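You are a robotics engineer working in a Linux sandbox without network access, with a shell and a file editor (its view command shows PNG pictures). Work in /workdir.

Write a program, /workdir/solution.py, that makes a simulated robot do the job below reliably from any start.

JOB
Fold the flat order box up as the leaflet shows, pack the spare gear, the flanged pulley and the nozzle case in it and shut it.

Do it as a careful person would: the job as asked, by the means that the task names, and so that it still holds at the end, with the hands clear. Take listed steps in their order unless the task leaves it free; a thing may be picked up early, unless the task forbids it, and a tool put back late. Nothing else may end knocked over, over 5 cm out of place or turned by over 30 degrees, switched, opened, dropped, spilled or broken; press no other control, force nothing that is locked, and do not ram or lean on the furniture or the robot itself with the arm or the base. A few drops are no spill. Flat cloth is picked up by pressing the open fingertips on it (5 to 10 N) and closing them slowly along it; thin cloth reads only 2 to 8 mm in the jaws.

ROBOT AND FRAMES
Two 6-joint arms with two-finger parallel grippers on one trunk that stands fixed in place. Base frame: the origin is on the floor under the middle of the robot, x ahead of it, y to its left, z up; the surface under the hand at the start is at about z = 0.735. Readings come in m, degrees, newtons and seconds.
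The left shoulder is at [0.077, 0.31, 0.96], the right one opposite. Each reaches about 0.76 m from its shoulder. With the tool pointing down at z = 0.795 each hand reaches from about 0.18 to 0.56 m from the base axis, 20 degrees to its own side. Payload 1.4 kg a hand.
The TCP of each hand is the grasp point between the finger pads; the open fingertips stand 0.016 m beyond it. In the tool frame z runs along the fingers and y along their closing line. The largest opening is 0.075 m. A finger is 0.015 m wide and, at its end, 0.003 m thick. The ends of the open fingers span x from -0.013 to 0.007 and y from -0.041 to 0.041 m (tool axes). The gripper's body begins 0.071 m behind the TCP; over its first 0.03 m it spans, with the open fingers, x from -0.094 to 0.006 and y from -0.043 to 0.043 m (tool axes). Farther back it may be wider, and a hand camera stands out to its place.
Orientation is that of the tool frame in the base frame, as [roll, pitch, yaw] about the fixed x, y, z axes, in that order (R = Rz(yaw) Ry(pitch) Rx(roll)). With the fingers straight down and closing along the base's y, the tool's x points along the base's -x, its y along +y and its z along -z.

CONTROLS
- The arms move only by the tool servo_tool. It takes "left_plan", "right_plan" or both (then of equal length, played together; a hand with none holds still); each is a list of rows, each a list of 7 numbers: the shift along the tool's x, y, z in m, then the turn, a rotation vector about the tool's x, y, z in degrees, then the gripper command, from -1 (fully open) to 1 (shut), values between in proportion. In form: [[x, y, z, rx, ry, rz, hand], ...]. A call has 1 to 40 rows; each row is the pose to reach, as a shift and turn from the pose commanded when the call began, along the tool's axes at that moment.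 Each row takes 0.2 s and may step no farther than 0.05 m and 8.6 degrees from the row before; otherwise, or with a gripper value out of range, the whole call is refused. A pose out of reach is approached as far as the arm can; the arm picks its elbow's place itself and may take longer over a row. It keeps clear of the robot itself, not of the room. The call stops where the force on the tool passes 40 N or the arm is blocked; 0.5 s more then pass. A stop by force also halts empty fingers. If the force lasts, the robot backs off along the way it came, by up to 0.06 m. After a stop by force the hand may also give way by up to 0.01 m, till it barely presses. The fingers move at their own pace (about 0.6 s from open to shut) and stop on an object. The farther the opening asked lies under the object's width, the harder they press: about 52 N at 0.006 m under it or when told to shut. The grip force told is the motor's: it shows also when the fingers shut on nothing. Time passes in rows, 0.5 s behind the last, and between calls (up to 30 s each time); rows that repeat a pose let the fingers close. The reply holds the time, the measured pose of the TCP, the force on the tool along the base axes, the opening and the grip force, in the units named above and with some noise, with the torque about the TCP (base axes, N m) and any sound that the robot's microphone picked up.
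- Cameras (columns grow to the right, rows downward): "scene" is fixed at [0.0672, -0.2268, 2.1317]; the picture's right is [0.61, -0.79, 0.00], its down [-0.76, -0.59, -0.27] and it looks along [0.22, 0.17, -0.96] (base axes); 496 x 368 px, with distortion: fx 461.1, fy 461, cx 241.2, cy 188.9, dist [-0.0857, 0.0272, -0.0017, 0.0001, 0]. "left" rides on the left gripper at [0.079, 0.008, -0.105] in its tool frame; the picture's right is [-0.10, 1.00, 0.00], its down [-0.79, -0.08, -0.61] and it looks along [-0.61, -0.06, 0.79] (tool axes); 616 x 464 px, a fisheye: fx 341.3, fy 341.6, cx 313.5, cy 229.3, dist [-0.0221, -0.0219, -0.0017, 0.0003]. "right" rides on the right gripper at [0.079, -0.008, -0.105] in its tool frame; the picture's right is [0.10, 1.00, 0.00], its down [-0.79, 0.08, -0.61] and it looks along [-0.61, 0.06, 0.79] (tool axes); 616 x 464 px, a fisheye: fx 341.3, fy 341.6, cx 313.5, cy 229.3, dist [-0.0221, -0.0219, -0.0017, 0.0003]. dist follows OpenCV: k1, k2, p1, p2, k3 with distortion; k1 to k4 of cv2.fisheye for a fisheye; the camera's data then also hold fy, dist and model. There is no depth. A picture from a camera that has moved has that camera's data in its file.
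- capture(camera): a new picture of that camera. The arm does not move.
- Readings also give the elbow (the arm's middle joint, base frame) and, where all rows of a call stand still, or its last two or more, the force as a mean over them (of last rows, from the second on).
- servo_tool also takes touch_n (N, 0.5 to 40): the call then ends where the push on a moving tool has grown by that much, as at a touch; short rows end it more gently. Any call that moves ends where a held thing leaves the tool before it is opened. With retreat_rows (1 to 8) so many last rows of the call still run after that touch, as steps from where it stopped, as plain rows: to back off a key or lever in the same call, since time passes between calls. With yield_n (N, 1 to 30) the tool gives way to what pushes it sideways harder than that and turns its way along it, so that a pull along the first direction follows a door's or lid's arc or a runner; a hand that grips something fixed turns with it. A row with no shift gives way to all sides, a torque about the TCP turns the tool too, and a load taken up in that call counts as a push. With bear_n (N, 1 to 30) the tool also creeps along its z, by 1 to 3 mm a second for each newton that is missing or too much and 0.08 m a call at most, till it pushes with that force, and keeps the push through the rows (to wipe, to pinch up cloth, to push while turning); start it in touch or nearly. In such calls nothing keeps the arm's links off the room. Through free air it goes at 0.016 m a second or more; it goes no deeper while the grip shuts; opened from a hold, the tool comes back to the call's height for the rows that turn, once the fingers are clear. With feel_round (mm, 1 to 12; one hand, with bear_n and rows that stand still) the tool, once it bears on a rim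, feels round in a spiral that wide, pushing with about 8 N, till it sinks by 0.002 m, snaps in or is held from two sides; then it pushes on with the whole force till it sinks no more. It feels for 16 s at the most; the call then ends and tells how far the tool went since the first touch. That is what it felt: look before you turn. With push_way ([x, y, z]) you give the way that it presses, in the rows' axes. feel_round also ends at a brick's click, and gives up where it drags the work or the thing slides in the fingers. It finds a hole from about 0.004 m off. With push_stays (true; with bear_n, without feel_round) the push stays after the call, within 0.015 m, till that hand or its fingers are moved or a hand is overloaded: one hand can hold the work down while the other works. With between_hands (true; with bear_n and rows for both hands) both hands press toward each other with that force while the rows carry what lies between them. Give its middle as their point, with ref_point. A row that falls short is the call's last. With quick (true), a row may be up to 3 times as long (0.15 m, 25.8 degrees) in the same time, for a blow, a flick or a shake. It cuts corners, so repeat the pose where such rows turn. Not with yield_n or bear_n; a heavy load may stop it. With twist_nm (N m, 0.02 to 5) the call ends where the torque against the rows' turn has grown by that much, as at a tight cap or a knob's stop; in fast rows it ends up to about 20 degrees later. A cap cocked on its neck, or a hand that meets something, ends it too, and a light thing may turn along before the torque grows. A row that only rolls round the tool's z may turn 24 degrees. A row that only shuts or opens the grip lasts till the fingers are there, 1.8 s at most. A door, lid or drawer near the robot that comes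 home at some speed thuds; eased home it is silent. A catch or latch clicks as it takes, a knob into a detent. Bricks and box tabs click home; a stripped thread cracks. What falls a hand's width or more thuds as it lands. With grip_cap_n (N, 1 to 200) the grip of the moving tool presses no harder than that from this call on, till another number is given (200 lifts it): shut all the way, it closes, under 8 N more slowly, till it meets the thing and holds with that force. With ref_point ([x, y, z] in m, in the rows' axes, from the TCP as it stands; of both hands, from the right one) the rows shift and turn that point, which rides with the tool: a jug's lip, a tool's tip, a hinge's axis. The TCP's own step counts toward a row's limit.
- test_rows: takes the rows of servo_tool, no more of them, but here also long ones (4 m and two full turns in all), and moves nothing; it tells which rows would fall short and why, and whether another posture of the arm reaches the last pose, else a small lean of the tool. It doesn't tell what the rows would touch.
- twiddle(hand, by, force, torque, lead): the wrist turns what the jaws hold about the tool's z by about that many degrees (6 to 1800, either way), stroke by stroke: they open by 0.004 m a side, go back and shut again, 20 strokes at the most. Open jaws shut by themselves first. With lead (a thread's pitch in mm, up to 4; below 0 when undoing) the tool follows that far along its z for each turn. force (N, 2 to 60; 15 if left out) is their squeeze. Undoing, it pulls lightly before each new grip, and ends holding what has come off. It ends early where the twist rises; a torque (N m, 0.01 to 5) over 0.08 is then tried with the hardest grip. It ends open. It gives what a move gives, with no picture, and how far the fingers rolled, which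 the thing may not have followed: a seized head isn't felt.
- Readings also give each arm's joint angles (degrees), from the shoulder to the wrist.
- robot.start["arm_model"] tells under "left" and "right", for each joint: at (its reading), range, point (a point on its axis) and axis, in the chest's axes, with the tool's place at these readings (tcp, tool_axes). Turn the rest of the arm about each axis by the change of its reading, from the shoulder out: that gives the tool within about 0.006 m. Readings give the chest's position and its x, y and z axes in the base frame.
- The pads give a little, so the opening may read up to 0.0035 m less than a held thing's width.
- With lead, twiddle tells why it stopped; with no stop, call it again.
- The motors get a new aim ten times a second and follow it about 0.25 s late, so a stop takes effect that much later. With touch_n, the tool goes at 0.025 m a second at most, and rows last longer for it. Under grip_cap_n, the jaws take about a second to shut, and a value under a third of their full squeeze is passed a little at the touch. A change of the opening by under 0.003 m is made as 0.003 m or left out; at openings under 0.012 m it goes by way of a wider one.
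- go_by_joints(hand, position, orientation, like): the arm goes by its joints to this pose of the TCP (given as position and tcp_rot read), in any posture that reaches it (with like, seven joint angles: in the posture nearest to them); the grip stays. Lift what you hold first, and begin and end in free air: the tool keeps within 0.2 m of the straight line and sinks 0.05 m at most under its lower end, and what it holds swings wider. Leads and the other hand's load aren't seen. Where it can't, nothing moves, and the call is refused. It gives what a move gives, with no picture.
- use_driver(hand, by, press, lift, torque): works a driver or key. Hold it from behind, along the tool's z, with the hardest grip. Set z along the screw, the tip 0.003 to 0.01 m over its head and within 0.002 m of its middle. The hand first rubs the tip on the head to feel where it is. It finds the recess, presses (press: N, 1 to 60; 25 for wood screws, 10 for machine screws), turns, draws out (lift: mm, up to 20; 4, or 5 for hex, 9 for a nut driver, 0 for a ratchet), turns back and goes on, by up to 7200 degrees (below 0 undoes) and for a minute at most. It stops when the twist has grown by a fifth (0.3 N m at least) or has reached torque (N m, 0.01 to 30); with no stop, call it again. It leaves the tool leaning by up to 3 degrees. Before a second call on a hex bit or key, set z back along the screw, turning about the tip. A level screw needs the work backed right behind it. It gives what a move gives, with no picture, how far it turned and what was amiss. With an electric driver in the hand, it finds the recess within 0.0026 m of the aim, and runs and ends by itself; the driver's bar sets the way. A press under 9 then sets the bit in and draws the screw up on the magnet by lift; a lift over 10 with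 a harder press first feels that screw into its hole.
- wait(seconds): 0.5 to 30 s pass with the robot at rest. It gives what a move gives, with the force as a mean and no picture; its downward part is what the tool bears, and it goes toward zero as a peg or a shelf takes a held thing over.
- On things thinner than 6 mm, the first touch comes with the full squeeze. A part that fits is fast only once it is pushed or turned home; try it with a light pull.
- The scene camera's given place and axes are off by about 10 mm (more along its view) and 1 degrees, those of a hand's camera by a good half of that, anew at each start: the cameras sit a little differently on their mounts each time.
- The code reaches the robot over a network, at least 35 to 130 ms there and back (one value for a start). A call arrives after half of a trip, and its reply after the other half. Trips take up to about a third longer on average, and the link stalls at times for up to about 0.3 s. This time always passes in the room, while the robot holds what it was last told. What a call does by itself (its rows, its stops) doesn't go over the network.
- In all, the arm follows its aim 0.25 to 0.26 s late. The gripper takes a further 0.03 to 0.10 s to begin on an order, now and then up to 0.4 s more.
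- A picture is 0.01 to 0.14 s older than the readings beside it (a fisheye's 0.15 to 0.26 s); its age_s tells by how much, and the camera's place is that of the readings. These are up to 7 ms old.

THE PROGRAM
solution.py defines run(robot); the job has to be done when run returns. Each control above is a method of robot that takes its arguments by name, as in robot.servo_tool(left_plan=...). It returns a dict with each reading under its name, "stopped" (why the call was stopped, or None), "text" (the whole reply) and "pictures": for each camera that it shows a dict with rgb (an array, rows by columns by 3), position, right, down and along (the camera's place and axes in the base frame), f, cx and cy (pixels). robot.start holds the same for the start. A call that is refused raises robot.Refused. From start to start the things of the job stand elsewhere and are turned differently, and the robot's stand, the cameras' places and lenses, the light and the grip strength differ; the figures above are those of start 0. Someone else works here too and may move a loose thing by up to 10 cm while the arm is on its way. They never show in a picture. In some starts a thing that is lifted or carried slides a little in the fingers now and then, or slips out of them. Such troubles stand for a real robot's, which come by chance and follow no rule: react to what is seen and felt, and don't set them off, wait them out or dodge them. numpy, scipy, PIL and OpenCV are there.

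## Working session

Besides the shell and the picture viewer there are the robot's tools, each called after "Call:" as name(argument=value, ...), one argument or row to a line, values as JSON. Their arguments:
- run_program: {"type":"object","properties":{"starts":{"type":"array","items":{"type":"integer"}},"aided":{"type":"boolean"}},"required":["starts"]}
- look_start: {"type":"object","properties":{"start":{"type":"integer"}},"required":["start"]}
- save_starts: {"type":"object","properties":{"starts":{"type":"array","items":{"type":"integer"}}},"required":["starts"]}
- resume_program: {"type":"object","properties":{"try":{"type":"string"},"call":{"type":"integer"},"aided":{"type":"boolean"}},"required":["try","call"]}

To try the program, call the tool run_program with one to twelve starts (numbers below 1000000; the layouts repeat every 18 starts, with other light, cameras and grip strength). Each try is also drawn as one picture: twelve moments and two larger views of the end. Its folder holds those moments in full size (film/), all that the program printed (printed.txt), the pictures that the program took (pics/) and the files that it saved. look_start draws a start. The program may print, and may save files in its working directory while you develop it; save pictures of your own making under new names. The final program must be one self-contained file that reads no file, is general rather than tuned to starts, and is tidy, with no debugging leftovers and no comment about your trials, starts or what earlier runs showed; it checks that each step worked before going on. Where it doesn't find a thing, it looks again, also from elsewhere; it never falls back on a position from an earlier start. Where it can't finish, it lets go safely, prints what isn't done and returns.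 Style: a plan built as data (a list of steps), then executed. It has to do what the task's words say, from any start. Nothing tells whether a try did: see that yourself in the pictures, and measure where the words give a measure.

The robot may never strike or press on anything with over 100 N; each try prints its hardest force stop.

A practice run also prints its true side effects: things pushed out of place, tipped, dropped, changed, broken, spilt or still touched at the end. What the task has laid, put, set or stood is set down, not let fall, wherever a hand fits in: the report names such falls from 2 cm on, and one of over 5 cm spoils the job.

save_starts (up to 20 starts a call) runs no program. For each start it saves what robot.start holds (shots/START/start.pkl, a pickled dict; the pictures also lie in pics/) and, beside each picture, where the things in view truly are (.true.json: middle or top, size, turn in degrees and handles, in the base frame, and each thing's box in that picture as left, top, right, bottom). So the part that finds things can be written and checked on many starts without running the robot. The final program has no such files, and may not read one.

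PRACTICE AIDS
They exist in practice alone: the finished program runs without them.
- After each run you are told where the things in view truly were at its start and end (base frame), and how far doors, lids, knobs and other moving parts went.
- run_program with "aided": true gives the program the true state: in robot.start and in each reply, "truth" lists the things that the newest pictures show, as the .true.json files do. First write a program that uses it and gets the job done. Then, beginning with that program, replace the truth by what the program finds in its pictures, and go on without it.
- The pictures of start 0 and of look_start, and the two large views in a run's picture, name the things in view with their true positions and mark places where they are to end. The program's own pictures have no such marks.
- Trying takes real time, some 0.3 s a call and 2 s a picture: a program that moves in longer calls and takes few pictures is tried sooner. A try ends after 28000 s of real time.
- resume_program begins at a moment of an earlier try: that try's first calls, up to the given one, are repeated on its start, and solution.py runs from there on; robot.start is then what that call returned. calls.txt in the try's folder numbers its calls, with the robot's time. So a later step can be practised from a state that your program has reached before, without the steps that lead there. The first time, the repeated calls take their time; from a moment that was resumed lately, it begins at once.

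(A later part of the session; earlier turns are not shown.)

```bash
cd /workdir; cat dev/e_ops.py
```

```text
def crease(b,p,s=0):
    par,(px,py),(dx,dy),o=PANELS[p]; h=np.array([dy,-dx,0.]); H=np.array([px,py,1.5])+s*h
    return b.at(H,par),b.way(np.array([dx,dy,0.]),par),b.way(Z,par),b.way(h,par)
def frame(y,z): return np.array([np.cross(y,z),y,z]).T
def pinch_pose(b,p,s,a,r,lean,flip):
    H,d,n,h=crease(b,p,s); R=turn(h,a); d,n=R@d,R@n
    return dict(tip=H+d*r*MM,rot=frame(n*flip,turn(n,lean)@-d))
def pin_pose(b,p,s,lean,flip,back,phi,w,F=0,at=0.0,push=0):
    H,d,n,h=crease(b,p,s); A=H-d*back*MM+n*0.0015; T=turn(h,phi); e,u=T@d,T@n
    return dict(tip=A+e*w/2,rot=frame(e*flip,turn(e,lean)@-u),force=-F*Z-d*push,moment=np.cross(e*w*(at-0.5),-F*Z))
def pin_rock(G,R,p,r,spots=(-45,0,45),N=22,cap=10,top=33,side=4,spin=4,lead=0.005):
    b=G.box; a0=np.radians(b.angle[p]+(b.angle['inner'] if p=='top' else 0)); back=69-r*np.cos(a0); off=2.5*(p=='top')
    m,(s,lean,flip)=choose(R,product(spots,(-15,-8,0,8,15),(1,-1)),lambda *o:[pin_pose(b,p,*o,back,a,0.07) for a in(0,top)],lambda s,l,f:abs(l)*0.4,25); G.say('#pin',p,m,s,lean,flip)
    P=lambda *a,**k:pin_pose(b,p,s,lean,flip,back-off,*a,**k); d=crease(b,p,s)[1]
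    G.tag='_'; k=P(-2.3,0.075); e0=np.arctan2(r*np.sin(a0),back+r*np.cos(a0))
    G.travel(R,k['tip']+Z*(0.012+r*MM*np.sin(a0)),k['rot'],0.075,settle=2)
    G.move(R,Way(k['tip']+Z*0.005,pace=0.006),Way(**k,pace=0.003),Way(**P(-2.3,0.075,5,0.5)),Way(**P(-2.3,0.075,N,0.4)))
    G.tag='shut'; G.move(R,Way(width=0.05),Way(**P(-2.3,0.068,N,0.4),rows=3),grip_cap_n=cap); w0=R.gap; G.say('grip',G.reply['right_grasp_force'])
    def width(phi):
        e=e0+np.radians(phi); return (back*np.cos(e)+np.sqrt(r**2-(back*np.sin(e))**2))*np.cos(e0)*MM
    G.tag='rock'; G.move(R,*[Way(**P(a,width(a),N-7*max(0,a/top*1.5-0.5),push=side),width=w0+width(a)-width(0)-lead,spin=9) for a in np.linspace(0,top,int(top/spin)+1)]); G.say('grip',G.reply['right_grasp_force'])
    G.tag='rel'; G.move(R,Way(width=0.075,force=[0,0,0]),Way(R.tip+Z*0.045+d*0.005,P(10,0.07)['rot']),grip_cap_n=200)
    G.expect(b.bent({p:22 if a0<0.1 else 32}))
def choose(hand,options,poses,cost=lambda *o:0,enough=99,others=None):
    sc=[(min(enough,*(hand.arm.ease(k['tip'],k['rot'],k.get('others',others)) for k in poses(*o)))-cost(*o),o) for o in options]
    return max(sc,key=lambda v:v[0])
from itertools import product
def moved(b,x,y,yaw,t=1): return Box(np.r_[b.state[:3]+t*np.array([x-b.state[0],y-b.state[1],wrap(yaw-b.yaw)]),b.state[3:]])
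def enter(G,R,p,s,r,lean,flip,el=None):
    """slide the lower finger under a raised flap along the table and pinch it"""
    b=G.box; a=b.angle[p]; H,d,n,h=crease(b,p,s); el=el or max(a+12,32)
    k=pinch_pose(b,p,s,el,0,lean,flip); rot=k['rot']; up=rot[:,1]*flip; w=0.026
    edge=H+turn(h,a)@d*r*MM-n*0.0015; hgt=edge[2]-TABLE
    depth=min(0.024,(hgt-0.004)/-rot[2,2]); low=edge+rot[:,2]*depth; t=low+up*w/2
    G.tag='_'; G.move(R,Way(t+d*0.03+Z*0.05,rot,w),Way(t+d*0.03+Z*0.001,pace=0.01),settle=2)
    G.tag='in'; G.move(R,Way(t,pace=0.006),settle=1)
    rr=r-depth*-(rot[:,2]@(turn(h,el)@d))/MM
    G.tag='pinch'; G.move(R,Way(width=0,**pinch_pose(b,p,s,el,rr,lean,flip),rows=3),Way(rows=3))
    return el,rr

def entry(b,p,s,lean,flip,el,r,edge=48):
    k=pinch_pose(b,p,s,el,r,lean,flip); m=np.radians(el-b.angle[p]); w=(20+abs(np.tan(m))*(edge-r))*MM
    t=k['tip']-k['rot'][:,1]*flip*np.sign(m)*((edge*abs(np.sin(m))+7.5)*MM-w/2)
    drop=TABLE+0.003-(t-k['rot'][:,1]*flip*(w/2+0.0025))[2]-0.006*k['rot'][2,0]*-np.sign(k['rot'][2,0])
    t=t+k['rot'][:,2]*max(0,drop)/k['rot'][2,2]
    return dict(tip=t,rot=k['rot'],width=w),dict(tip=t-k['rot'][:,2]*(edge-r+12)*MM,rot=k['rot'],width=w),r+max(0,drop)/-k['rot'][2,2]/MM
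def grasp(G,R,p,s,lean,flip,el,r=25,edge=48):
    b=G.box; k,pre,r=entry(b,p,s,lean,flip,el,r,edge)
    G.tag='_'; G.travel(R,settle=2,**pre); G.tag='in'; G.move(R,Way(**k,pace=0.008))
    G.tag='pinch'; G.move(R,Way(width=0.008,rows=2),Way(width=0,**pinch_pose(b,p,s,el,r,lean,flip),rows=2),Way(rows=2)); return r
def overfold(G,R,p,mid,end,top=158,r=25,spots=(-50,0,50)):
    b=G.box; e=moved(b,*mid); f2=moved(b,*end); a=b.angle[p]
    m,(s,l,f,el)=choose(R,product(spots,(-30,-15,0,15,30),(1,-1),(a+10,a+22)),lambda s,l,f,el:list(entry(b,p,s,l,f,el,r)[:2])+[pinch_pose(e,p,s,a,r,l,f) for a in(90,125,top)]+[pinch_pose(f2,p,s,90,r,l,f)],lambda s,l,f,el:abs(l)*0.1+(el-a)*0.2,20)
    G.say('#over',m,s,l,f,el); r=grasp(G,R,p,s,l,f,el,r); P=lambda b,a,F:dict(pinch_pose(b,p,s,a,r,l,f),force=[0,0,-F])
    G.tag='carry'; G.move(R,*[Way(**P(moved(b,*mid,t),el+(90-el)*t,1),spin=4) for t in np.linspace(0,1,8)])
    for aa in((105,120,130,140),(150,top)):
        G.tag='over%d'%aa[-1]; G.move(R,*[Way(**P(e,a,2)) for a in aa])
    G.say('rot',to_vector(R.rot@R.pose()[1].T))
    G.tag='back'; G.move(R,*[Way(**P(e,a,1)) for a in(140,120,100,85)],*[Way(**P(moved(e,*end,t),85,1),spin=4) for t in np.linspace(0,1,8)],Way(force=[0,0,0]),Way(width=0.03,rows=3)); G.move(R,Way(R.tip+Z*0.06)); G.wait(2); G.expect(f2.bent({p:83}))
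def ear_pose(b,p,a,side,lean,flip,r=45,N=0,cop=60):
    par=PANELS[p][0]; b=b.bent({par:side}); H,d,n,h=crease(b,p,0); up=np.sign(h[2])
    k=pinch_pose(b,p,6*up,a,r,0,flip); y=k['rot'][:,1]; k['rot']=frame(y,turn(y*flip,lean)@(-h*up))
    px,py=PANELS[p][1]; c=b.at([np.sign(px)*91.5,py-np.sign(py)*cop,0])
    return dict(k,force=-N*Z,moment=np.cross(c-k['tip'],-N*Z))
def fold_ear(G,R,p,side,l,f,top=155):
    b=G.box; a0=max(-4,b.angle[p]); s0=b.angle[PANELS[p][0]]; P=lambda a,s=side:ear_pose(b,p,a,s,l,f)
    k=P(a0,s0); G.tag='_'
    G.travel(R,k['tip']+Z*0.035,P(a0)['rot'],min(0.075,0.03+0.002*(a0-b.angle[p])),height=TABLE+0.075,settle=1); G.move(R,Way(k['tip'],pace=0.01),Way(width=0,rows=3),Way(**P(a0),rows=2))
    G.tag='ear'; G.move(R,*[Way(**P(a),spin=8) for a in np.linspace(a0,top,12)])
    G.tag='_'; G.move(R,*[Way(**P(a),spin=8) for a in np.linspace(top,96,6)],Way(width=0.02,rows=3),Way(P(96)['tip']+Z*0.045))
    G.wait(0.5); G.expect(b.bent({p:80}))
def carry(G,R,p,end,spots=(-40,0,40)):
    b=G.box; e=moved(b,*end); a=b.angle[p]
    m,(s,l,f,el)=choose(R,product(spots,(-30,-15,0,15,30),(1,-1),(a,a+12)),lambda s,l,f,el:[pinch_pose(c,p,s,el,28,l,f) for c in(b,e)],lambda s,l,f,el:abs(l)*0.1+(el-a)*0.2+abs(s)*0.02,20)
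    G.say('#carry',m,s,l,f,el); r=grasp(G,R,p,s,l,f,el,28); G.tag='carry'
    G.move(R,*[Way(**pinch_pose(moved(b,*end,t),p,s,el,r,l,f),force=[0,0,-1],spin=4) for t in np.linspace(0,1,6)],Way(force=[0,0,0]),Way(width=0.025,rows=3))
    G.tag='_'; G.move(R,Way(R.tip+Z*0.05)); G.expect(e)
def sole(rot,w=0): return -min((rot@np.array([x,y,0]))[2] for x in(-0.007,0.005) for y in(-w/2-0.0025,w/2+0.0025))
def hold_pose(b,panel,xy,bearing,tilt,roll=0):
    rot=attitude(b.yaw+bearing,tilt,roll); return dict(tip=b.at([*xy,3],panel)+Z*sole(rot),rot=rot)
def hold(G,H,panel,xy,bearing,tilt,roll=0,N=9,width=0):
    k=hold_pose(G.box,panel,xy,bearing,tilt,roll); G.tag='_'
    G.travel(H,k['tip']+Z*0.012,k['rot'],width,settle=1); G.tag='hold'; G.move(H,Way(k['tip'],pace=0.004),Way(force=[0,0,-N]))
def unhold(G,H,up=0.05):
    G.tag='_'; G.move(H,Way(force=[0,0,0]),Way(H.tip+Z*up))
def fork_pose(b,yz,tau,g,x=0,lean=0,flip=1):
    """inner finger's tip at yz (inward of the front crease, height), tool tilted inward by tau"""
    T=turn(X,tau); e=b.rot@T@Y; z=b.rot@T@-Z
    return dict(tip=b.at([x,yz[0]-76.5,yz[1]])-e*g*MM/2,rot=frame(e*flip,turn(e,lean)@z),width=g*MM)
def strip(f,t,r):
    u=lambda a:np.array([-np.cos(np.radians(a)),np.sin(np.radians(a))])
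    return np.array([0,1.5])+48*u(f)+7*u(f+min(90,max(t*0.7,t-13)))+r*u(f+t)+1.5*u(f+t-90)
def fork_at(f,t,r,ro=28):
    i=strip(f,t,r); d=i-np.array([-1.5,ro]); return i,np.degrees(np.arctan2(d[1],d[0])),np.linalg.norm(d)
U=lambda a:np.array([np.cos(np.radians(a)),np.sin(np.radians(a))]); cr=lambda p,F:(p[1]*F[0]-p[0]*F[1])*MM
Mf,Mt=0.19,0.125
def bend_path(t0):
    def edge(t,d,F,tau=20): return strip(0,t,46.2)+d*U(tau-90)-[3.3,0],tau,0,(F,0)
    P=[(edge(t0,4.5,0)[0]-[8,0],20,0,(0,0)),edge(t0,4.5,1.5),edge(22,4.5,4.5),edge(35,5,6),edge(50,6,6),edge(62,8,5.5,14)]
    return P+[((y,z),5,0,F) for y,z,F in((-58,36,(5,-1.5)),(-46,34,(5,-1)),(-34,32,(4.5,-1)),(-24,30,(4,-1.5)),(-45,32,(1.5,0)),(-65,32,(0,0)),(-80,32,(0,0)))]
def lift_path(t0):
    P=[]
    for f,a in((0,t0),(15,t0+12),(30,82),(45,89),(60,93),(78,95),(55,92),(38,90)):
        t=a-f; k=1 if len(P)<6 else (f-38)/40; i=strip(f,t,26)-1.5*U(270-a); m=Mt*(t-t0)/67; F=U(90-f)*(Mf*k*(f>0)-m)/0.048
        P.append((i,90-a,0,F,m-cr(i-48*U(180-f),F)))
    return P
def fork_path():
    return [((y,z),0,g,F) for y,z,g,F in((-58,66,50,(0,0)),(-20,67,50,(1,0)),(5,66,52,(1.5,-1)),(16,60,52,(1,-3)),(21,51,52,(0.5,-5)),(22,42,48,(0,-6)),(21,34,40,(0,-6)),(18,27,30,(0,-5)),(14,21,21,(0,-3)),(10,17,14,(0,-1)))]
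def report(G,H):
    b=G.box; t=H.pose()[0]; G.say(G.tag[1:],I(b.local(t)),'e',I(b.rot.T@(H.tip-t)*1e3),'F',I(b.rot.T@H.push()),'w%.0f'%(H.gap*1e3),'|',' '.join('%.0f'%b.angle[n] for n in G.show)+G.where(G.T['flat order box']))
def poses(b,path,lean,flip=-1):
    return [dict(fork_pose(b,*p[:3],lean=lean,flip=flip),force=b.rot@np.r_[0,p[3]],moment=b.rot@[-p[4] if len(p)>4 else 0,0,0]) for p in path]
def follow(G,L,P,name,each=1):
    for i in range(0,len(P),each): G.tag='_%s%d'%(name,i); G.move(L,*[Way(**k,pace=0.006) for k in P[i:i+each]]); report(G,L)
SHOW=('front','top','inner','right side','left side','right front ear')
def bend(G,L):
    b=G.box; P=poses(b,bend_path(b.angle['top']+b.angle['inner']),12); G.tag='_'; G.show=SHOW
    G.travel(L,P[0]['tip']+Z*0.012,P[0]['rot'],0,settle=2); G.move(L,Way(**P[0],pace=0.004),settle=1); follow(G,L,P[1:],'bend',2)
    G.move(L,Way(L.tip+Z*0.04-b.way(Y)*0.02)); G.expect(b.bent({'top':60,'inner':3}))
def lift(G,L):
    b=G.box; P=poses(b,lift_path(b.angle['top']+b.angle['inner']),20); G.tag='_'; G.show=SHOW; k=P[0]
    G.move(L,Way(k['tip']-k['rot'][:,2]*0.035,k['rot'],0.026),settle=1); G.move(L,Way(k['tip'],pace=0.008),Way(width=0,rows=4)); follow(G,L,P[1:],'lift',2)
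    G.move(L,Way(width=0.04,force=[0,0,0],rows=3),Way(L.tip+Z*0.04)); report(G,L); G.expect(b.bent({'front':38}))
def fork(G,L):
    b=G.box; P=poses(b,fork_path(),20); G.tag='_'; G.show=SHOW; k=P[0]
    G.move(L,Way(k['tip']+Z*0.05,k['rot'],k['width']),Way(**k),settle=1); follow(G,L,P[1:],'fork')
    G.tag='squeeze'; G.move(L,Way(width=0,force=[0,0,0],rows=4)); G.move(L,Way(width=0.03,rows=3)); G.move(L,Way(L.tip+Z*0.06)); G.wait(1)
def roll_path(f0,t0,r=35):
    P=[]
    for f,t in ((f0-3,t0-8),(f0+11,t0+10),(62,70),(70,85),(74,100),(76,115),(78,130),(81,145),(85,158),(88,170)):
        a=f+t; i=strip(f,t,r)-[1.25*(1+np.sin(np.radians(a))),0]; top=np.array([0,1.5])+51*U(180-f-3)
        mt=0.15*np.clip((t-t0)/40,0,1); mf=0.19*max(0,f-f0)/55
        A=np.array([[cr(p,e) for e in np.eye(2)] for p in (i-top,i)]); F=np.linalg.solve(A,[mt,mf]); g=min(60,i[0]+48*np.cos(np.radians(f))+1.5+max(0,120-t)*0.5)
        if t>120: F=np.array([mf/0.048*0.5,-mt/(r*MM)*max(0,np.cos(np.radians(a-180)))])
        P.append((i,0,g,F))
    return P
def roll(G,L,r=34,gain=0.6,lean=20):
    b=G.box; path=roll_path(b.angle['front'],b.angle['top']+b.angle['inner'],r); P=poses(b,path,lean); G.tag='_'; G.show=SHOW+('left front ear',); k=P[0]
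    G.move(L,Way(k['tip']+Z*0.04,k['rot'],k['width']),Way(**k),settle=1); bias=np.zeros(3)
    for i,k in enumerate(P[1:]):
        G.tag='_roll%d'%i; G.move(L,Way(**dict(k,tip=k['tip']+bias),pace=0.006)); e=k['tip']-L.pose()[0]; G.say('   want',I(path[i+1][0]),'g%d'%path[i+1][2],'err',I(b.rot.T@e*1e3)); report(G,L)
        bias=np.clip(bias+gain*e,-0.01,0.01)
    G.tag='squeeze'; G.move(L,Way(width=0,force=[0,0,0],rows=4)); G.move(L,Way(width=0.03,rows=3)); G.move(L,Way(L.tip+Z*0.06)); G.wait(1)
def push_pose(b,p,s,a,r,tau,lean,flip,M=0,extra=0):
    H,d,n,h=crease(b,p,s); T=turn(h,a); e=turn(h,tau)@d; u=turn(h,tau)@n
    return dict(tip=H+(T@d*r-T@n*(2.5+1.5*abs(np.sin(np.radians(a)))))*MM,rot=frame(e*flip,turn(e,lean)@-u),force=T@n*(M/(r*MM)+extra))
def flatten(G,R,p,s,tau,lean,flip,r=37):
    b=G.box; a0=b.angle[p]; P=lambda a,r=r,**k:push_pose(b,p,s,a,r,tau,lean,flip,0.15*np.clip((a-a0)/35,0,1),**k); G.show=('right side','left side')
    k=P(a0-22); G.tag='_'; G.travel(R,k['tip'],k['rot'],0,settle=1)
    for aa in((a0,95,110),(125,140,155),(168,177)):
        G.tag='_flat%d'%aa[-1]; G.move(R,*[Way(**P(a),pace=0.008) for a in aa]); report(G,R)
    G.move(R,Way(**P(178,extra=4),rows=2)); report(G,R); a0=90
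    G.move(R,*[Way(**P(a,40),pace=0.012) for a in(160,140,120,100,80)],Way(P(75,40)['tip']+Z*0.04)); report(G,R); G.expect(b.bent({p:90}))
def push_pose(b,p,s,a,r,tau,lean,flip,M=0,press=0,edge=48,off=0):
    H,d,n,h=crease(b,p,s); T=turn(h,a); e=turn(h,tau)@d; u=turn(h,tau)@n; face=a>=90+tau
    tip=H+(T@d*r-T@n*(2.5+1.5*abs(np.sin(np.radians(a)))))*MM if face else H+(T@d*edge-T@n*1.5+e*(3.5+off)-u*(edge-r))*MM
    w=turn(h,max(a+90,min(150,a+125)))@d; F=w*M/(MM*(r if face else edge)*(w@T@n))
    return dict(tip=tip,rot=frame(e*flip,turn(e,lean)@-u),force=F+press*(turn(h,258)@d))
def push_over(G,R,p,r=42,N=22):
    b=G.box; a0=b.angle[p]; G.show=('right side','left side','right front ear','left front ear')
    m,(s,tau,lean,flip)=choose(R,product((-20,0,20),(-10,0,10),(-15,0,15),(1,-1)),lambda s,*o:[push_pose(b,p,s,a,r,*o,off=8) for a in(a0,90,145)],lambda s,t,l,f:abs(t+10)*0.2+abs(l)*0.1+abs(s)*0.05,20); G.say('#push',m,s,tau,lean,flip)
    P=lambda a,r=r,**k:push_pose(b,p,s,a,r,tau*np.clip((110-a)/40,0,1),lean,flip,0.14*np.clip((a-a0)/(15+a0*0.6),0,1),**k)
    k=P(a0,39,off=8); G.tag='_'; G.travel(R,k['tip'],k['rot'],0,settle=1)
    for aa in((a0,a0+12,a0+24),np.linspace(a0+36,100,4),(112,125,138)):
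        G.tag='_push%d'%aa[-1]; G.move(R,*[Way(**P(a,39 if a<80 else r),pace=0.008) for a in aa]); report(G,R)
    G.move(R,Way(**P(147,press=N-3),rows=2)); report(G,R)
    G.move(R,*[Way(**dict(P(a),force=[0,0,0]),pace=0.012) for a in(135,118,100,80)],Way(P(75)['tip']+Z*0.04)); report(G,R); G.expect(b.bent({p:85}))
def fetch(G,R,p,end,spots=(-50,0,50),top=85):
    b=G.box; e=moved(b,*end); a=b.angle[p]; top=max(a,top)
    m,(s,l,f,el)=choose(R,product(spots,(-30,-15,0,15,30),(1,-1),(a+10,a+22)),lambda s,l,f,el:list(entry(b,p,s,l,f,el,26)[:2])+[pinch_pose(e,p,s,top,26,l,f)],lambda s,l,f,el:abs(l)*0.1+(el-a)*0.2+abs(s)*0.02,20)
    G.say('#fetch',m,s,l,f,el); r=grasp(G,R,p,s,l,f,el,26); G.tag='carry'; P=lambda t,a,F=1:Way(**pinch_pose(moved(b,*end,t),p,s,a,r,l,f),force=[0,0,-F],spin=4)
    G.move(R,*[P(t,el+(top-el)*t) for t in np.linspace(0,1,6)],P(1,top,0)); G.settle(R,2)
    G.move(R,Way(width=0.06,rows=4),Way(R.tip+Z*0.04)); G.wait(0.5); G.expect(e.bent({p:40}))


def fetch(G,R,p,end,spots=(-50,0,50),top=80,others=None):
    b=G.box; e=moved(b,*end); a=b.angle[p]; top=max(a,top)
    m,(s,l,f,el)=choose(R,product(spots,(-30,-15,0,15,30),(1,-1),(a+10,a+22)),lambda s,l,f,el:list(entry(b,p,s,l,f,el,26)[:2])+[dict(pinch_pose(e,p,s,top,26,l,f),others=others)],lambda s,l,f,el:abs(l)*0.1+(el-a)*0.2+abs(s)*0.02,20)
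< truncated lines 180-215 >
    return dict(tip=o+T@(k['tip']-o),rot=T@k['rot'],force=-N*Z)
def take_wall(G,L,x=0):
    k=wall_pose(G.box,x=x); G.tag='_'; G.travel(L,k['tip']-k['rot'][:,2]*0.04,k['rot'],0.04,settle=1); G.tag='wall'; G.move(L,Way(**k,pace=0.01),Way(width=0,rows=4))
def lid_pose(b,lam,edge,depth,th,flip,lean=0,x=0,M=0):
    back=min(lam,90); c=b.bent({'back':back,'lid':lam-back}); E=b.local(c.at([x,124.5+edge,0],'lid')); V=lambda a:np.r_[0,U(a)]
    tip=E-depth*V(max(lam,th+9))+2.5*V(th-90); e=b.way(V(th+90)); arm=(edge-depth+48*(lam<=92))*MM
    return dict(tip=b.at(tip),rot=frame(e*flip,turn(e,lean)@-b.way(V(th))),force=b.way(V(lam+90))*M/arm)
def raise_lid(G,L,R):
    b=G.box; G.show=('back','lid','flap','right back ear','left back ear'); th=lambda lam:max(48,lam-14)
    m,(f,l,x)=choose(R,product((1,-1),(-15,0,15),(0,30)),lambda *o:[lid_pose(b,a,181,25,th(a),*o) for a in(10,50,92)],lambda f,l,x:abs(l)*0.1+x*0.05,20); G.say('#raise',m,f,l,x)
    P=lambda a,M=0.19:lid_pose(b,a,181,25,th(a),f,l,x,M*min(1,a/30)); k=P(9,0)
    G.tag='_'; G.travel(R,k['tip']+b.way(Y)*0.04,k['rot'],0)
    G.tag='tilt'; G.move(L,Way(**wall_pose(b,10),spin=3)); G.tag='under'; G.move(R,Way(**k,pace=0.01))
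    G.both([Way(**wall_pose(b,0,N=1),spin=2),Way(**wall_pose(b,0,N=7))],[Way(**P(a),rows=2) for a in(14,19,24)])
    for aa in((32,40,50),(60,70,80),(88,93,96)): G.tag='_raise'; G.move(R,*[Way(**P(a)) for a in aa]); report(G,R)
    G.move(R,*[Way(**P(a,0)) for a in(85,70,55,42)]); G.move(R,Way(R.tip-R.rot[:,2]*0.045)); report(G,R); G.expect(b.bent({'back':50}))
def wing_pose(b,p,a,lam,lean,flip,r=28):
    b=b.bent({'back':lam-b.angle['lid']}); H,d,n,h=crease(b,p,0); up=np.sign(h@b.way(Y,'lid'))
    k=pinch_pose(b,p,34*up,a,r,0,flip); y=k['rot'][:,1]; return dict(tip=k['tip'],rot=frame(y,turn(y*flip,lean*up)@(-h*up)))
def fold_wing(G,R,p,top=157):
    b=G.box; a0=b.angle[p]; l0=b.angle['back']+b.angle['lid']; G.show=('back','lid','flap','right wing','left wing'); O=G.left.arm.hull(G.left.q)
    m,(lam,l,f)=choose(R,product((l0,65,80),(0,10,20,30),(1,-1)),lambda lam,l,f:[wing_pose(b,p,a0,l0,l,f),wing_pose(b,p,95,l0,l,f)]+[wing_pose(b,p,a,lam,l,f) for a in(50,100,top)],lambda lam,l,f:(lam-l0)*0.05+abs(l-15)*0.1,15,O); G.say('#wing',m,lam,l,f)
    P=lambda a,lam=lam:wing_pose(b,p,a,lam,l,f); k=P(a0,l0); G.tag='_'
    G.travel(R,k['tip']-k['rot'][:,2]*0.04,k['rot'],0.045,height=TABLE+0.22,settle=1); G.tag='_pinch'; G.move(R,Way(k['tip'],pace=0.01),Way(width=0,rows=4)); report(G,R)
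    G.tag='_wing'; G.move(R,*[Way(**P(a,l0+(lam-l0)*min(1,a/50)),spin=8) for a in np.linspace(a0,top,13)]); report(G,R)
    G.move(R,*[Way(**P(a,l0+(lam-l0)*(a-97)/(top-97)),spin=8) for a in np.linspace(top,97,6)],Way(width=0.025,rows=3)); G.move(R,Way(R.tip-R.rot[:,2]*0.045)); report(G,R); G.expect(b.bent({p:90}))
def fold_flap(G,R,top=120,r=22):
    b=G.box; l0=b.angle['back']; G.show=('back','lid','flap','right wing','left wing'); O=G.left.arm.hull(G.left.q); Q=lambda a,lam,s,l,f:pinch_pose(b.bent({'back':lam}),'flap',s,a,r,l,f)
    m,(lam,l,f)=choose(R,product((15,25,35),(-15,0,15),(1,-1)),lambda lam,l,f:[Q(0,l0,25*f,l,f),Q(top,lam,25*f,l,f),Q(72,l0-8,25*f,l,f)],lambda lam,l,f:-lam*0.1+abs(l)*0.1,15,O); G.say('#flap',m,lam,l,f)
    P=lambda a,lam:Q(a,lam,25*f,l,f); k=P(b.angle['flap'],l0); G.tag='_'
    G.travel(R,k['tip']-k['rot'][:,2]*0.04,k['rot'],0.045,height=TABLE+0.22,settle=1); G.tag='_pinch'; G.move(R,Way(k['tip'],pace=0.01),Way(width=0,rows=4)); report(G,R)
    G.tag='_flap'; G.move(R,*[Way(**P(top*t,l0+(lam-l0)*t)) for t in np.linspace(0,1,13)]); report(G,R)
    G.move(R,*[Way(**P(top+(72-top)*t,lam+(l0-8-lam)*t)) for t in np.linspace(0,1,6)],Way(width=0.03,rows=3)); G.move(R,Way(R.tip-R.rot[:,2]*0.045)); report(G,R); G.expect(b.bent({'flap':68,'back':l0-8}))
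def tipped(b,tilt,k):
    T=turn(b.way(X),tilt); o=b.at([0,-78,0]); return dict(k,tip=o+T@(k['tip']-o),rot=T@k['rot'])
def flap_pose(b,back,lid,flap,s,lean,flip,tilt=0,r=20):
    return tipped(b,tilt,pinch_pose(b.bent({'back':back,'lid':lid}),'flap',s,flap,r,lean,flip))
def backed(k,d): return dict(k,tip=k['tip']-k['rot'][:,2]*d)
def wing_pose(b,p,a,lean,flip,r=28):
    H,d,n,h=crease(b,p,0); up=np.sign(h@b.way(Y,'lid'))
    k=pinch_pose(b,p,34*up,a,r,0,flip); y=k['rot'][:,1]; return dict(tip=k['tip'],rot=frame(y,turn(y*flip,lean*up)@(-h*up)))
LSHOW=('back','lid','flap','right wing','left wing','right back ear','left back ear')
def take_wall(G,L,lean=30):
    k=wall_pose(G.box,lean=lean); G.tag='_'; G.travel(L,backed(k,0.045)['tip'],k['rot'],0.04,settle=1); G.tag='wall'; G.move(L,Way(**k,pace=0.01),Way(width=0,rows=4))
def turn_tray(G,L,end,lean=30):
    b=G.box; G.tag='turn'; G.move(L,*[Way(**wall_pose(moved(b,*end,t),lean=lean,N=0.5),spin=5) for t in np.linspace(0,1,6)],Way(**wall_pose(moved(b,*end),lean=lean,N=4))); G.expect(moved(b,*end))
def raise_lid(G,L,R,T=32):
    b=G.box; G.show=LSHOW; O=L.arm.hull(L.q); path=[(92,4,-6),(20,86,-16),(45,42,0)]
    m,o=choose(R,product((0,25,50),(-45,-30,-15,0),(1,-1)),lambda *o:[backed(flap_pose(b,0,0,15,*o,tilt=T),0.04)]+[flap_pose(b,*a,*o) for a in path],lambda s,l,f:abs(l)*0.1,20,O); G.say('#raise',m,o)
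    P=lambda *a,**k:flap_pose(b,*a,*o,**k); k=P(0,0,12,tilt=T-2); G.tag='_'
    G.travel(R,backed(k,0.045)['tip'],k['rot'],0.07); G.tag='tilt'; G.move(L,Way(**wall_pose(b,T,lean=30),spin=4),settle=1); G.snap('right')
    G.tag='pinch'; G.move(R,Way(k['tip'],pace=0.01),Way(width=0,rows=4))
    G.tag='down'; G.both([Way(**wall_pose(b,T*(1-t),lean=30,N=5*t*t)) for t in np.linspace(0,1,8)],[Way(**P(45*t,0,12*(1-t),tilt=(T-2)*(1-t)),spin=9,pace=0.04) for t in np.linspace(0,1,8)])
    a=(45,0,0)
    for c,F in zip(path,((0,-1.5,2),(0,-1,-7),(0,0,0))):
        G.tag='_raise'; F0=R.force[:3]; G.move(R,*[Way(**P(*np.add(a,np.subtract(c,a)*t)),force=F0+(b.rot@F-F0)*t) for t in np.linspace(0,1,6)[1:]]); report(G,R); a=c
    G.move(R,Way(width=0.04,rows=3)); G.move(R,Way(R.tip+Z*0.05)); G.wait(0.5); G.expect(b.bent({'back':45,'lid':40}))
def fold_wing(G,R,p,top=158):
    b=G.box; a0=b.angle[p]; G.show=LSHOW; O=G.left.arm.hull(G.left.q)
    m,o=choose(R,product((0,8,15),(1,-1)),lambda *o:[backed(wing_pose(b,p,a0,*o),0.06)]+[wing_pose(b,p,a,*o) for a in(a0,80,top)],lambda l,f:-l*0.2,15,O); G.say('#wing',m,o)
    P=lambda a:wing_pose(b,p,a,*o); k=P(a0); G.tag='_'
    G.travel(R,backed(k,0.04)['tip'],k['rot'],0.06,height=TABLE+0.24,settle=1); G.tag='_pinch'; G.move(R,Way(k['tip'],pace=0.01),Way(width=0,rows=4)); report(G,R)
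    G.tag='_wing'; G.move(R,*[Way(**P(a),spin=8) for a in np.linspace(a0,top,13)]); report(G,R)
    G.move(R,*[Way(**P(a),spin=8) for a in np.linspace(top,93,6)],Way(width=0.015,rows=3)); G.move(R,Way(R.tip+Z*0.045)); report(G,R); G.expect(b.bent({p:90}))
def fold_flap(G,R,top=122):
    b=G.box; a0=np.array([b.angle[n] for n in('back','lid','flap')]); G.show=LSHOW; O=G.left.arm.hull(G.left.q); path=[(15,12,top),(40,30,68)]
    m,o=choose(R,product((-40,0,40),(-30,-15,0,15,30),(1,-1)),lambda *o:[backed(flap_pose(b,*a,*o),d) for a in(a0,*path) for d in(0,0.04)],lambda s,l,f:abs(l)*0.1+abs(s)*0.05,15,O); G.say('#flap',m,o)
    P=lambda a:flap_pose(b,*a,*o); k=P(a0); G.tag='_'
    G.travel(R,backed(k,0.04)['tip'],k['rot'],0.06,height=TABLE+0.26,settle=1); G.tag='_pinch'; G.move(R,Way(k['tip'],pace=0.01),Way(width=0,rows=4)); report(G,R)
    for c in path:
        G.tag='_flap'; G.move(R,*[Way(**P(a0+(c-a0)*t)) for t in np.linspace(0,1,8)[1:]]); report(G,R); a0=np.array(c)
    G.move(R,Way(width=0.03,rows=3)); G.move(R,Way(R.tip-R.rot[:,2]*0.04)); report(G,R); G.expect(b.bent({'flap':68,'back':42,'lid':32}))
def hold_top(G,H,xy,bearing,tilt,roll=0,N=9,z=0.048):
    k=hold_pose(G.box,'floor',xy,bearing,tilt,roll); t=k['tip']+Z*z; G.tag='_'
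    G.travel(H,t+Z*0.012,k['rot'],0,settle=1); G.tag='hold'; G.move(H,Way(t,pace=0.004),Way(force=[0,0,-N]))
def nip_pose(b,p,px,pn,rho,w,lean=0):
    H,d,n,h=crease(b,p,0); up=b.way(Y,'lid'); r=np.radians(rho); c=d*np.sin(r)+n*np.cos(r); t=d*np.cos(r)-n*np.sin(r); l=np.radians(lean)
    z=-up*np.cos(l)-t*np.sin(l); x=-t*np.cos(l)+up*np.sin(l)
    return dict(tip=H+(up*35+d*px+n*pn-c*w/2+t*5.5)*MM,rot=np.array([x,np.cross(z,x),z]).T,width=w*MM)
NIP=[(20,31,10,46),(4,31,10,40),(-4,30,10,33),(-12,25,0,27),(-17,17,-4,19),(-20,8,0,10),(-20,3,0,0)]
def nip_wing(G,R,p):
    b=G.box; G.show=LSHOW; P=[nip_pose(b,p,*k) for k in NIP]; G.say('#nip',[round(R.arm.ease(k['tip'],k['rot'])) for k in P]); k=P[0]; G.tag='_'
    G.travel(R,backed(k,0.04)['tip'],k['rot'],k['width'],height=TABLE+0.22,settle=1); G.move(R,Way(k['tip'],pace=0.01))
    for k in P[1:]: G.tag='_nip'; G.move(R,Way(**k,pace=0.006,rows=2)); report(G,R)
    G.move(R,*[Way(**k,pace=0.008,rows=2) for k in P[-2::-1]]); G.move(R,Way(R.tip+Z*0.045)); report(G,R); G.expect(b.bent({p:95}))
def wing_pose(b,p,a,lean,r=31,s=234):
    H,d,n,h=crease(b,p,0); up=b.way(Y,'lid'); d=turn(h,a)@d; l=np.radians(lean); z=-up*np.cos(l)-d*np.sin(l); x=up*np.sin(l)-d*np.cos(l)
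    return dict(tip=H+(up*(s-195)+d*r)*MM,rot=np.array([x,np.cross(z,x),z]).T)
NIP=[(20,29,0,46,0),(4,29,0,46,0.5),(-8,28,0,46,1.7),(-22,26,0,44,2.6),(-24,24,0,25,2.6),(-24,14,0,15,1.5),(-24,3,0,0,0)]
def nip_wing(G,R,p):
    b=G.box; G.show=LSHOW; d=crease(b,p)[1]; P=[dict(nip_pose(b,p,*k[:4]),force=-d*k[4]) for k in NIP]; G.say('#nip',[round(R.arm.ease(k['tip'],k['rot'])) for k in P]); k=P[0]; G.tag='_'
    G.travel(R,backed(k,0.04)['tip'],k['rot'],k['width'],height=TABLE+0.22,settle=1); G.move(R,Way(k['tip'],pace=0.01))
    for k in P[1:]: G.tag='_nip'; G.move(R,Way(**k,pace=0.006,rows=2)); report(G,R)
    G.move(R,Way(rows=3)); report(G,R)
    G.move(R,*[Way(**dict(k,force=[0,0,0]),pace=0.008,rows=2) for k in P[-2::-1]]); G.move(R,Way(R.tip+Z*0.045)); report(G,R); G.expect(b.bent({p:95}))
def fold_flap(G,R,top=122):
    b=G.box; a0=np.array([b.angle[n] for n in('back','lid','flap')]); G.show=LSHOW; O=G.left.arm.hull(G.left.q); path=[(12,12,top),(25,22,66)]
    m,o=choose(R,product((-30,0),(-45,-30,-15),(1,-1)),lambda *o:[backed(flap_pose(b,*a,*o),d) for a in(a0,*path) for d in(0,0.04)],lambda s,l,f:abs(l)*0.1+abs(s)*0.05,15,O); G.say('#flap',m,o)
    P=lambda a:flap_pose(b,*a,*o); k=P(a0); G.tag='_'; u=b.way(Y,'flap')
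    G.travel(R,k['tip']+u*0.04,k['rot'],0.06,height=TABLE+0.22,settle=1); G.tag='_pinch'; G.move(R,Way(k['tip'],pace=0.01),Way(width=0,rows=4)); report(G,R)
    for c in path:
        G.tag='_flap'; G.move(R,*[Way(**P(a0+(c-a0)*t)) for t in np.linspace(0,1,8)[1:]]); report(G,R); a0=np.array(c)
    G.move(R,Way(width=0.05,rows=4)); G.move(R,Way(R.tip-R.rot[:,2]*0.045)); report(G,R); G.expect(b.bent({'flap':66,'back':30,'lid':32}))
def item_pose(c,z0,across,tilt,flip):
    """closing along the heading `across`, tilted toward across-90; the fingers' lowest point just over z0"""
    rot=attitude(across-90,tilt,flip); mid=np.r_[c[:2],z0+0.009]
    return dict(tip=mid+rot[:,2]*(0.009-0.002-sole(rot))/-rot[2,2],rot=rot)
def pack(G,L,name,spot,size):
    b=G.box; T=G.T[name]; c=np.array(T['centre']); goal=b.at([*spot,0]); th=bearing(L,c)
    A=[T['yaw']+a for a in(0,180)] if size>0.05 else [th+90+a for a in(-20,0,20)]
    m,(a,t,a2)=choose(L,product(A,(0,5,10,15,20,25,30),(b.yaw,b.yaw+180)),lambda a,t,a2:[dict(k,tip=k['tip']+Z*h) for k in(item_pose(c,0.746,a,t,0),item_pose(goal,0.738,a2,t,0)) for h in(0,0.08)],lambda a,t,a2:t*0.1,12); G.say('#pack',m,a,t,a2)
    k=item_pose(c,0.746,a,t,0); G.tag='_'; G.travel(L,backed(k,0.03)['tip'],k['rot'],0.075,height=TABLE+0.11,settle=2); G.snap('left')
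    G.tag='pick'; G.move(L,Way(k['tip'],pace=0.008),Way(width=0,rows=4)); k=item_pose(goal,0.738,a2,t,0)
    G.tag='carry'; G.travel(L,backed(k,0.025)['tip'],k['rot'],0,height=TABLE+0.09,settle=2)
    G.tag='set'; G.move(L,Way(k['tip'],pace=0.006),Way(force=[0,0,-3],rows=2),Way(width=size+0.012,force=[0,0,0],rows=3)); G.tag='_'; G.move(L,Way(backed(k,0.03)['tip']),Way(backed(k,0.03)['tip']+Z*0.05))
    G.snap('left'); G.say(name,I(G.box.local(np.array(G.T[name]['centre']))),G.T[name]['yaw']-b.yaw,G.T[name].get('tilt'))
def press_pose(b,back,lid,tau,r=55,N=0,brace=0,w=0.062):
    c=b.bent({'back':back,'lid':lid}); T=turn(X,-tau); e=b.way(T@Y); z=b.way(T@-Z)
    return dict(tip=c.at([0,124.5+r,0],'lid')+e*(w/2+0.001),rot=frame(e*np.sign(e@turn(Z,90)@unit(b.origin-[0.06,-0.3,TABLE])),z),width=w,force=c.way(Z,'lid')*N-b.way(Y)*brace)
def nudge_pose(b,y,z,F=(0,0),tilt=55):
    return dict(tip=b.at([0,y,z]),rot=attitude(b.yaw+90,tilt),width=0.04,force=b.rot@np.r_[0,F])
def tuck_pose(b,beta,flap,F,off=0):
    c=b.bent({'back':89,'lid':91-beta,'flap':flap}); p=b.local(c.at([0,266.3+22,-off],'flap')); return nudge_pose(b,p[1]-4,p[2]-3,F)
def shut(G,L,R):
    b=G.box; G.show=LSHOW; b0,l0=b.angle['back'],b.angle['lid']; G.tag='_'
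    k=nudge_pose(b,-95,32); G.travel(L,settle=1,tip=k['tip'],rot=k['rot'],width=0.04); G.move(L,Way(**nudge_pose(b,-82,32),pace=0.005))
    k=press_pose(b,b0,l0,48); G.travel(R,k['tip']+b.way(Y)*0.075+Z*0.04,k['rot'],k['width'],height=TABLE+0.15); G.move(R,Way(k['tip']+b.way(Y)*0.015),settle=1); G.snap('right')
    for a in(((b0,l0,50,0),(55,l0+5,45,1.5),(72,48,40,2)),((85,55,35,2.5),(89,62,32,2.7)),((89,70,31,3),)):
        G.tag='_lower'; G.move(R,*[Way(**press_pose(b,*v[:3],N=v[3]),pace=0.006) for v in a]); report(G,R)
    G.mark('n'); G.tag='_'; G.move(L,Way(**nudge_pose(b,-105,35)),Way(**tuck_pose(b,21,66,(0,0),14)),settle=1)
    for beta,flap,F in((21,70,1),(21,85,3.3),(20,103,5.3),(16,103,5.3),(12,102,5)):
        G.tag='_tuck'; G.both([Way(**tuck_pose(b,beta,flap,(F,-0.2*F)),pace=0.005,rows=2)],[Way(**press_pose(b,89,91-beta,30,N=3,brace=F),rows=2)]); report(G,L)
    G.tag='_home'; G.both([Way(**nudge_pose(b,-85,62),pace=0.005)],[Way(**press_pose(b,89,82,30,N=6),rows=3)]); report(G,R)
    G.move(R,Way(**press_pose(b,89,90,28,N=6),pace=0.003),Way(**press_pose(b,89,91,28,N=12),rows=2)); report(G,R)
    G.both([Way(**nudge_pose(b,-130,100))],[Way(force=[0,0,0]),Way(R.tip-R.rot[:,2]*0.06)]); G.wait(2); report(G,R)
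def fold_flap(G,R,top=116):
    b=G.box; a0=np.array([b.angle[n] for n in('back','lid','flap')]); G.show=LSHOW; O=G.left.arm.hull(G.left.q); path=[(23,19,top),(37,37,54)]
    m,o=choose(R,product((-25,0),(-55,-45,-30),(1,-1)),lambda *o:[backed(flap_pose(b,*a,*o),d) for a,d in((a0,0.04),(path[0],0),(path[1],0.04))],lambda s,l,f:abs(l)*0.1+abs(s)*0.05,15,O); G.say('#flap',m,o)
    P=lambda a:flap_pose(b,*a,*o); k=P(a0); G.tag='_'; u=b.way(Y,'flap')
    G.travel(R,k['tip']+u*0.04,k['rot'],0.06,height=TABLE+0.22,settle=1); G.tag='_pinch'; G.move(R,Way(k['tip'],pace=0.01),Way(width=0,rows=4)); report(G,R)
    for c,F in zip(path,(2.5,0)):
        F0=R.force[:3]; F=b.way(np.r_[0,U(42)])*F; G.tag='_flap'; G.move(R,*[Way(**P(a0+(c-a0)*t),force=F0+(F-F0)*t) for t in np.linspace(0,1,8)[1:]]); report(G,R); a0=np.array(c)
    G.move(R,Way(width=0.05,rows=4)); G.move(R,Way(R.tip-R.rot[:,2]*0.05),Way(R.tip-R.rot[:,2]*0.06+Z*0.04)); report(G,R); G.expect(b.bent({'flap':56,'back':33,'lid':34}))
```

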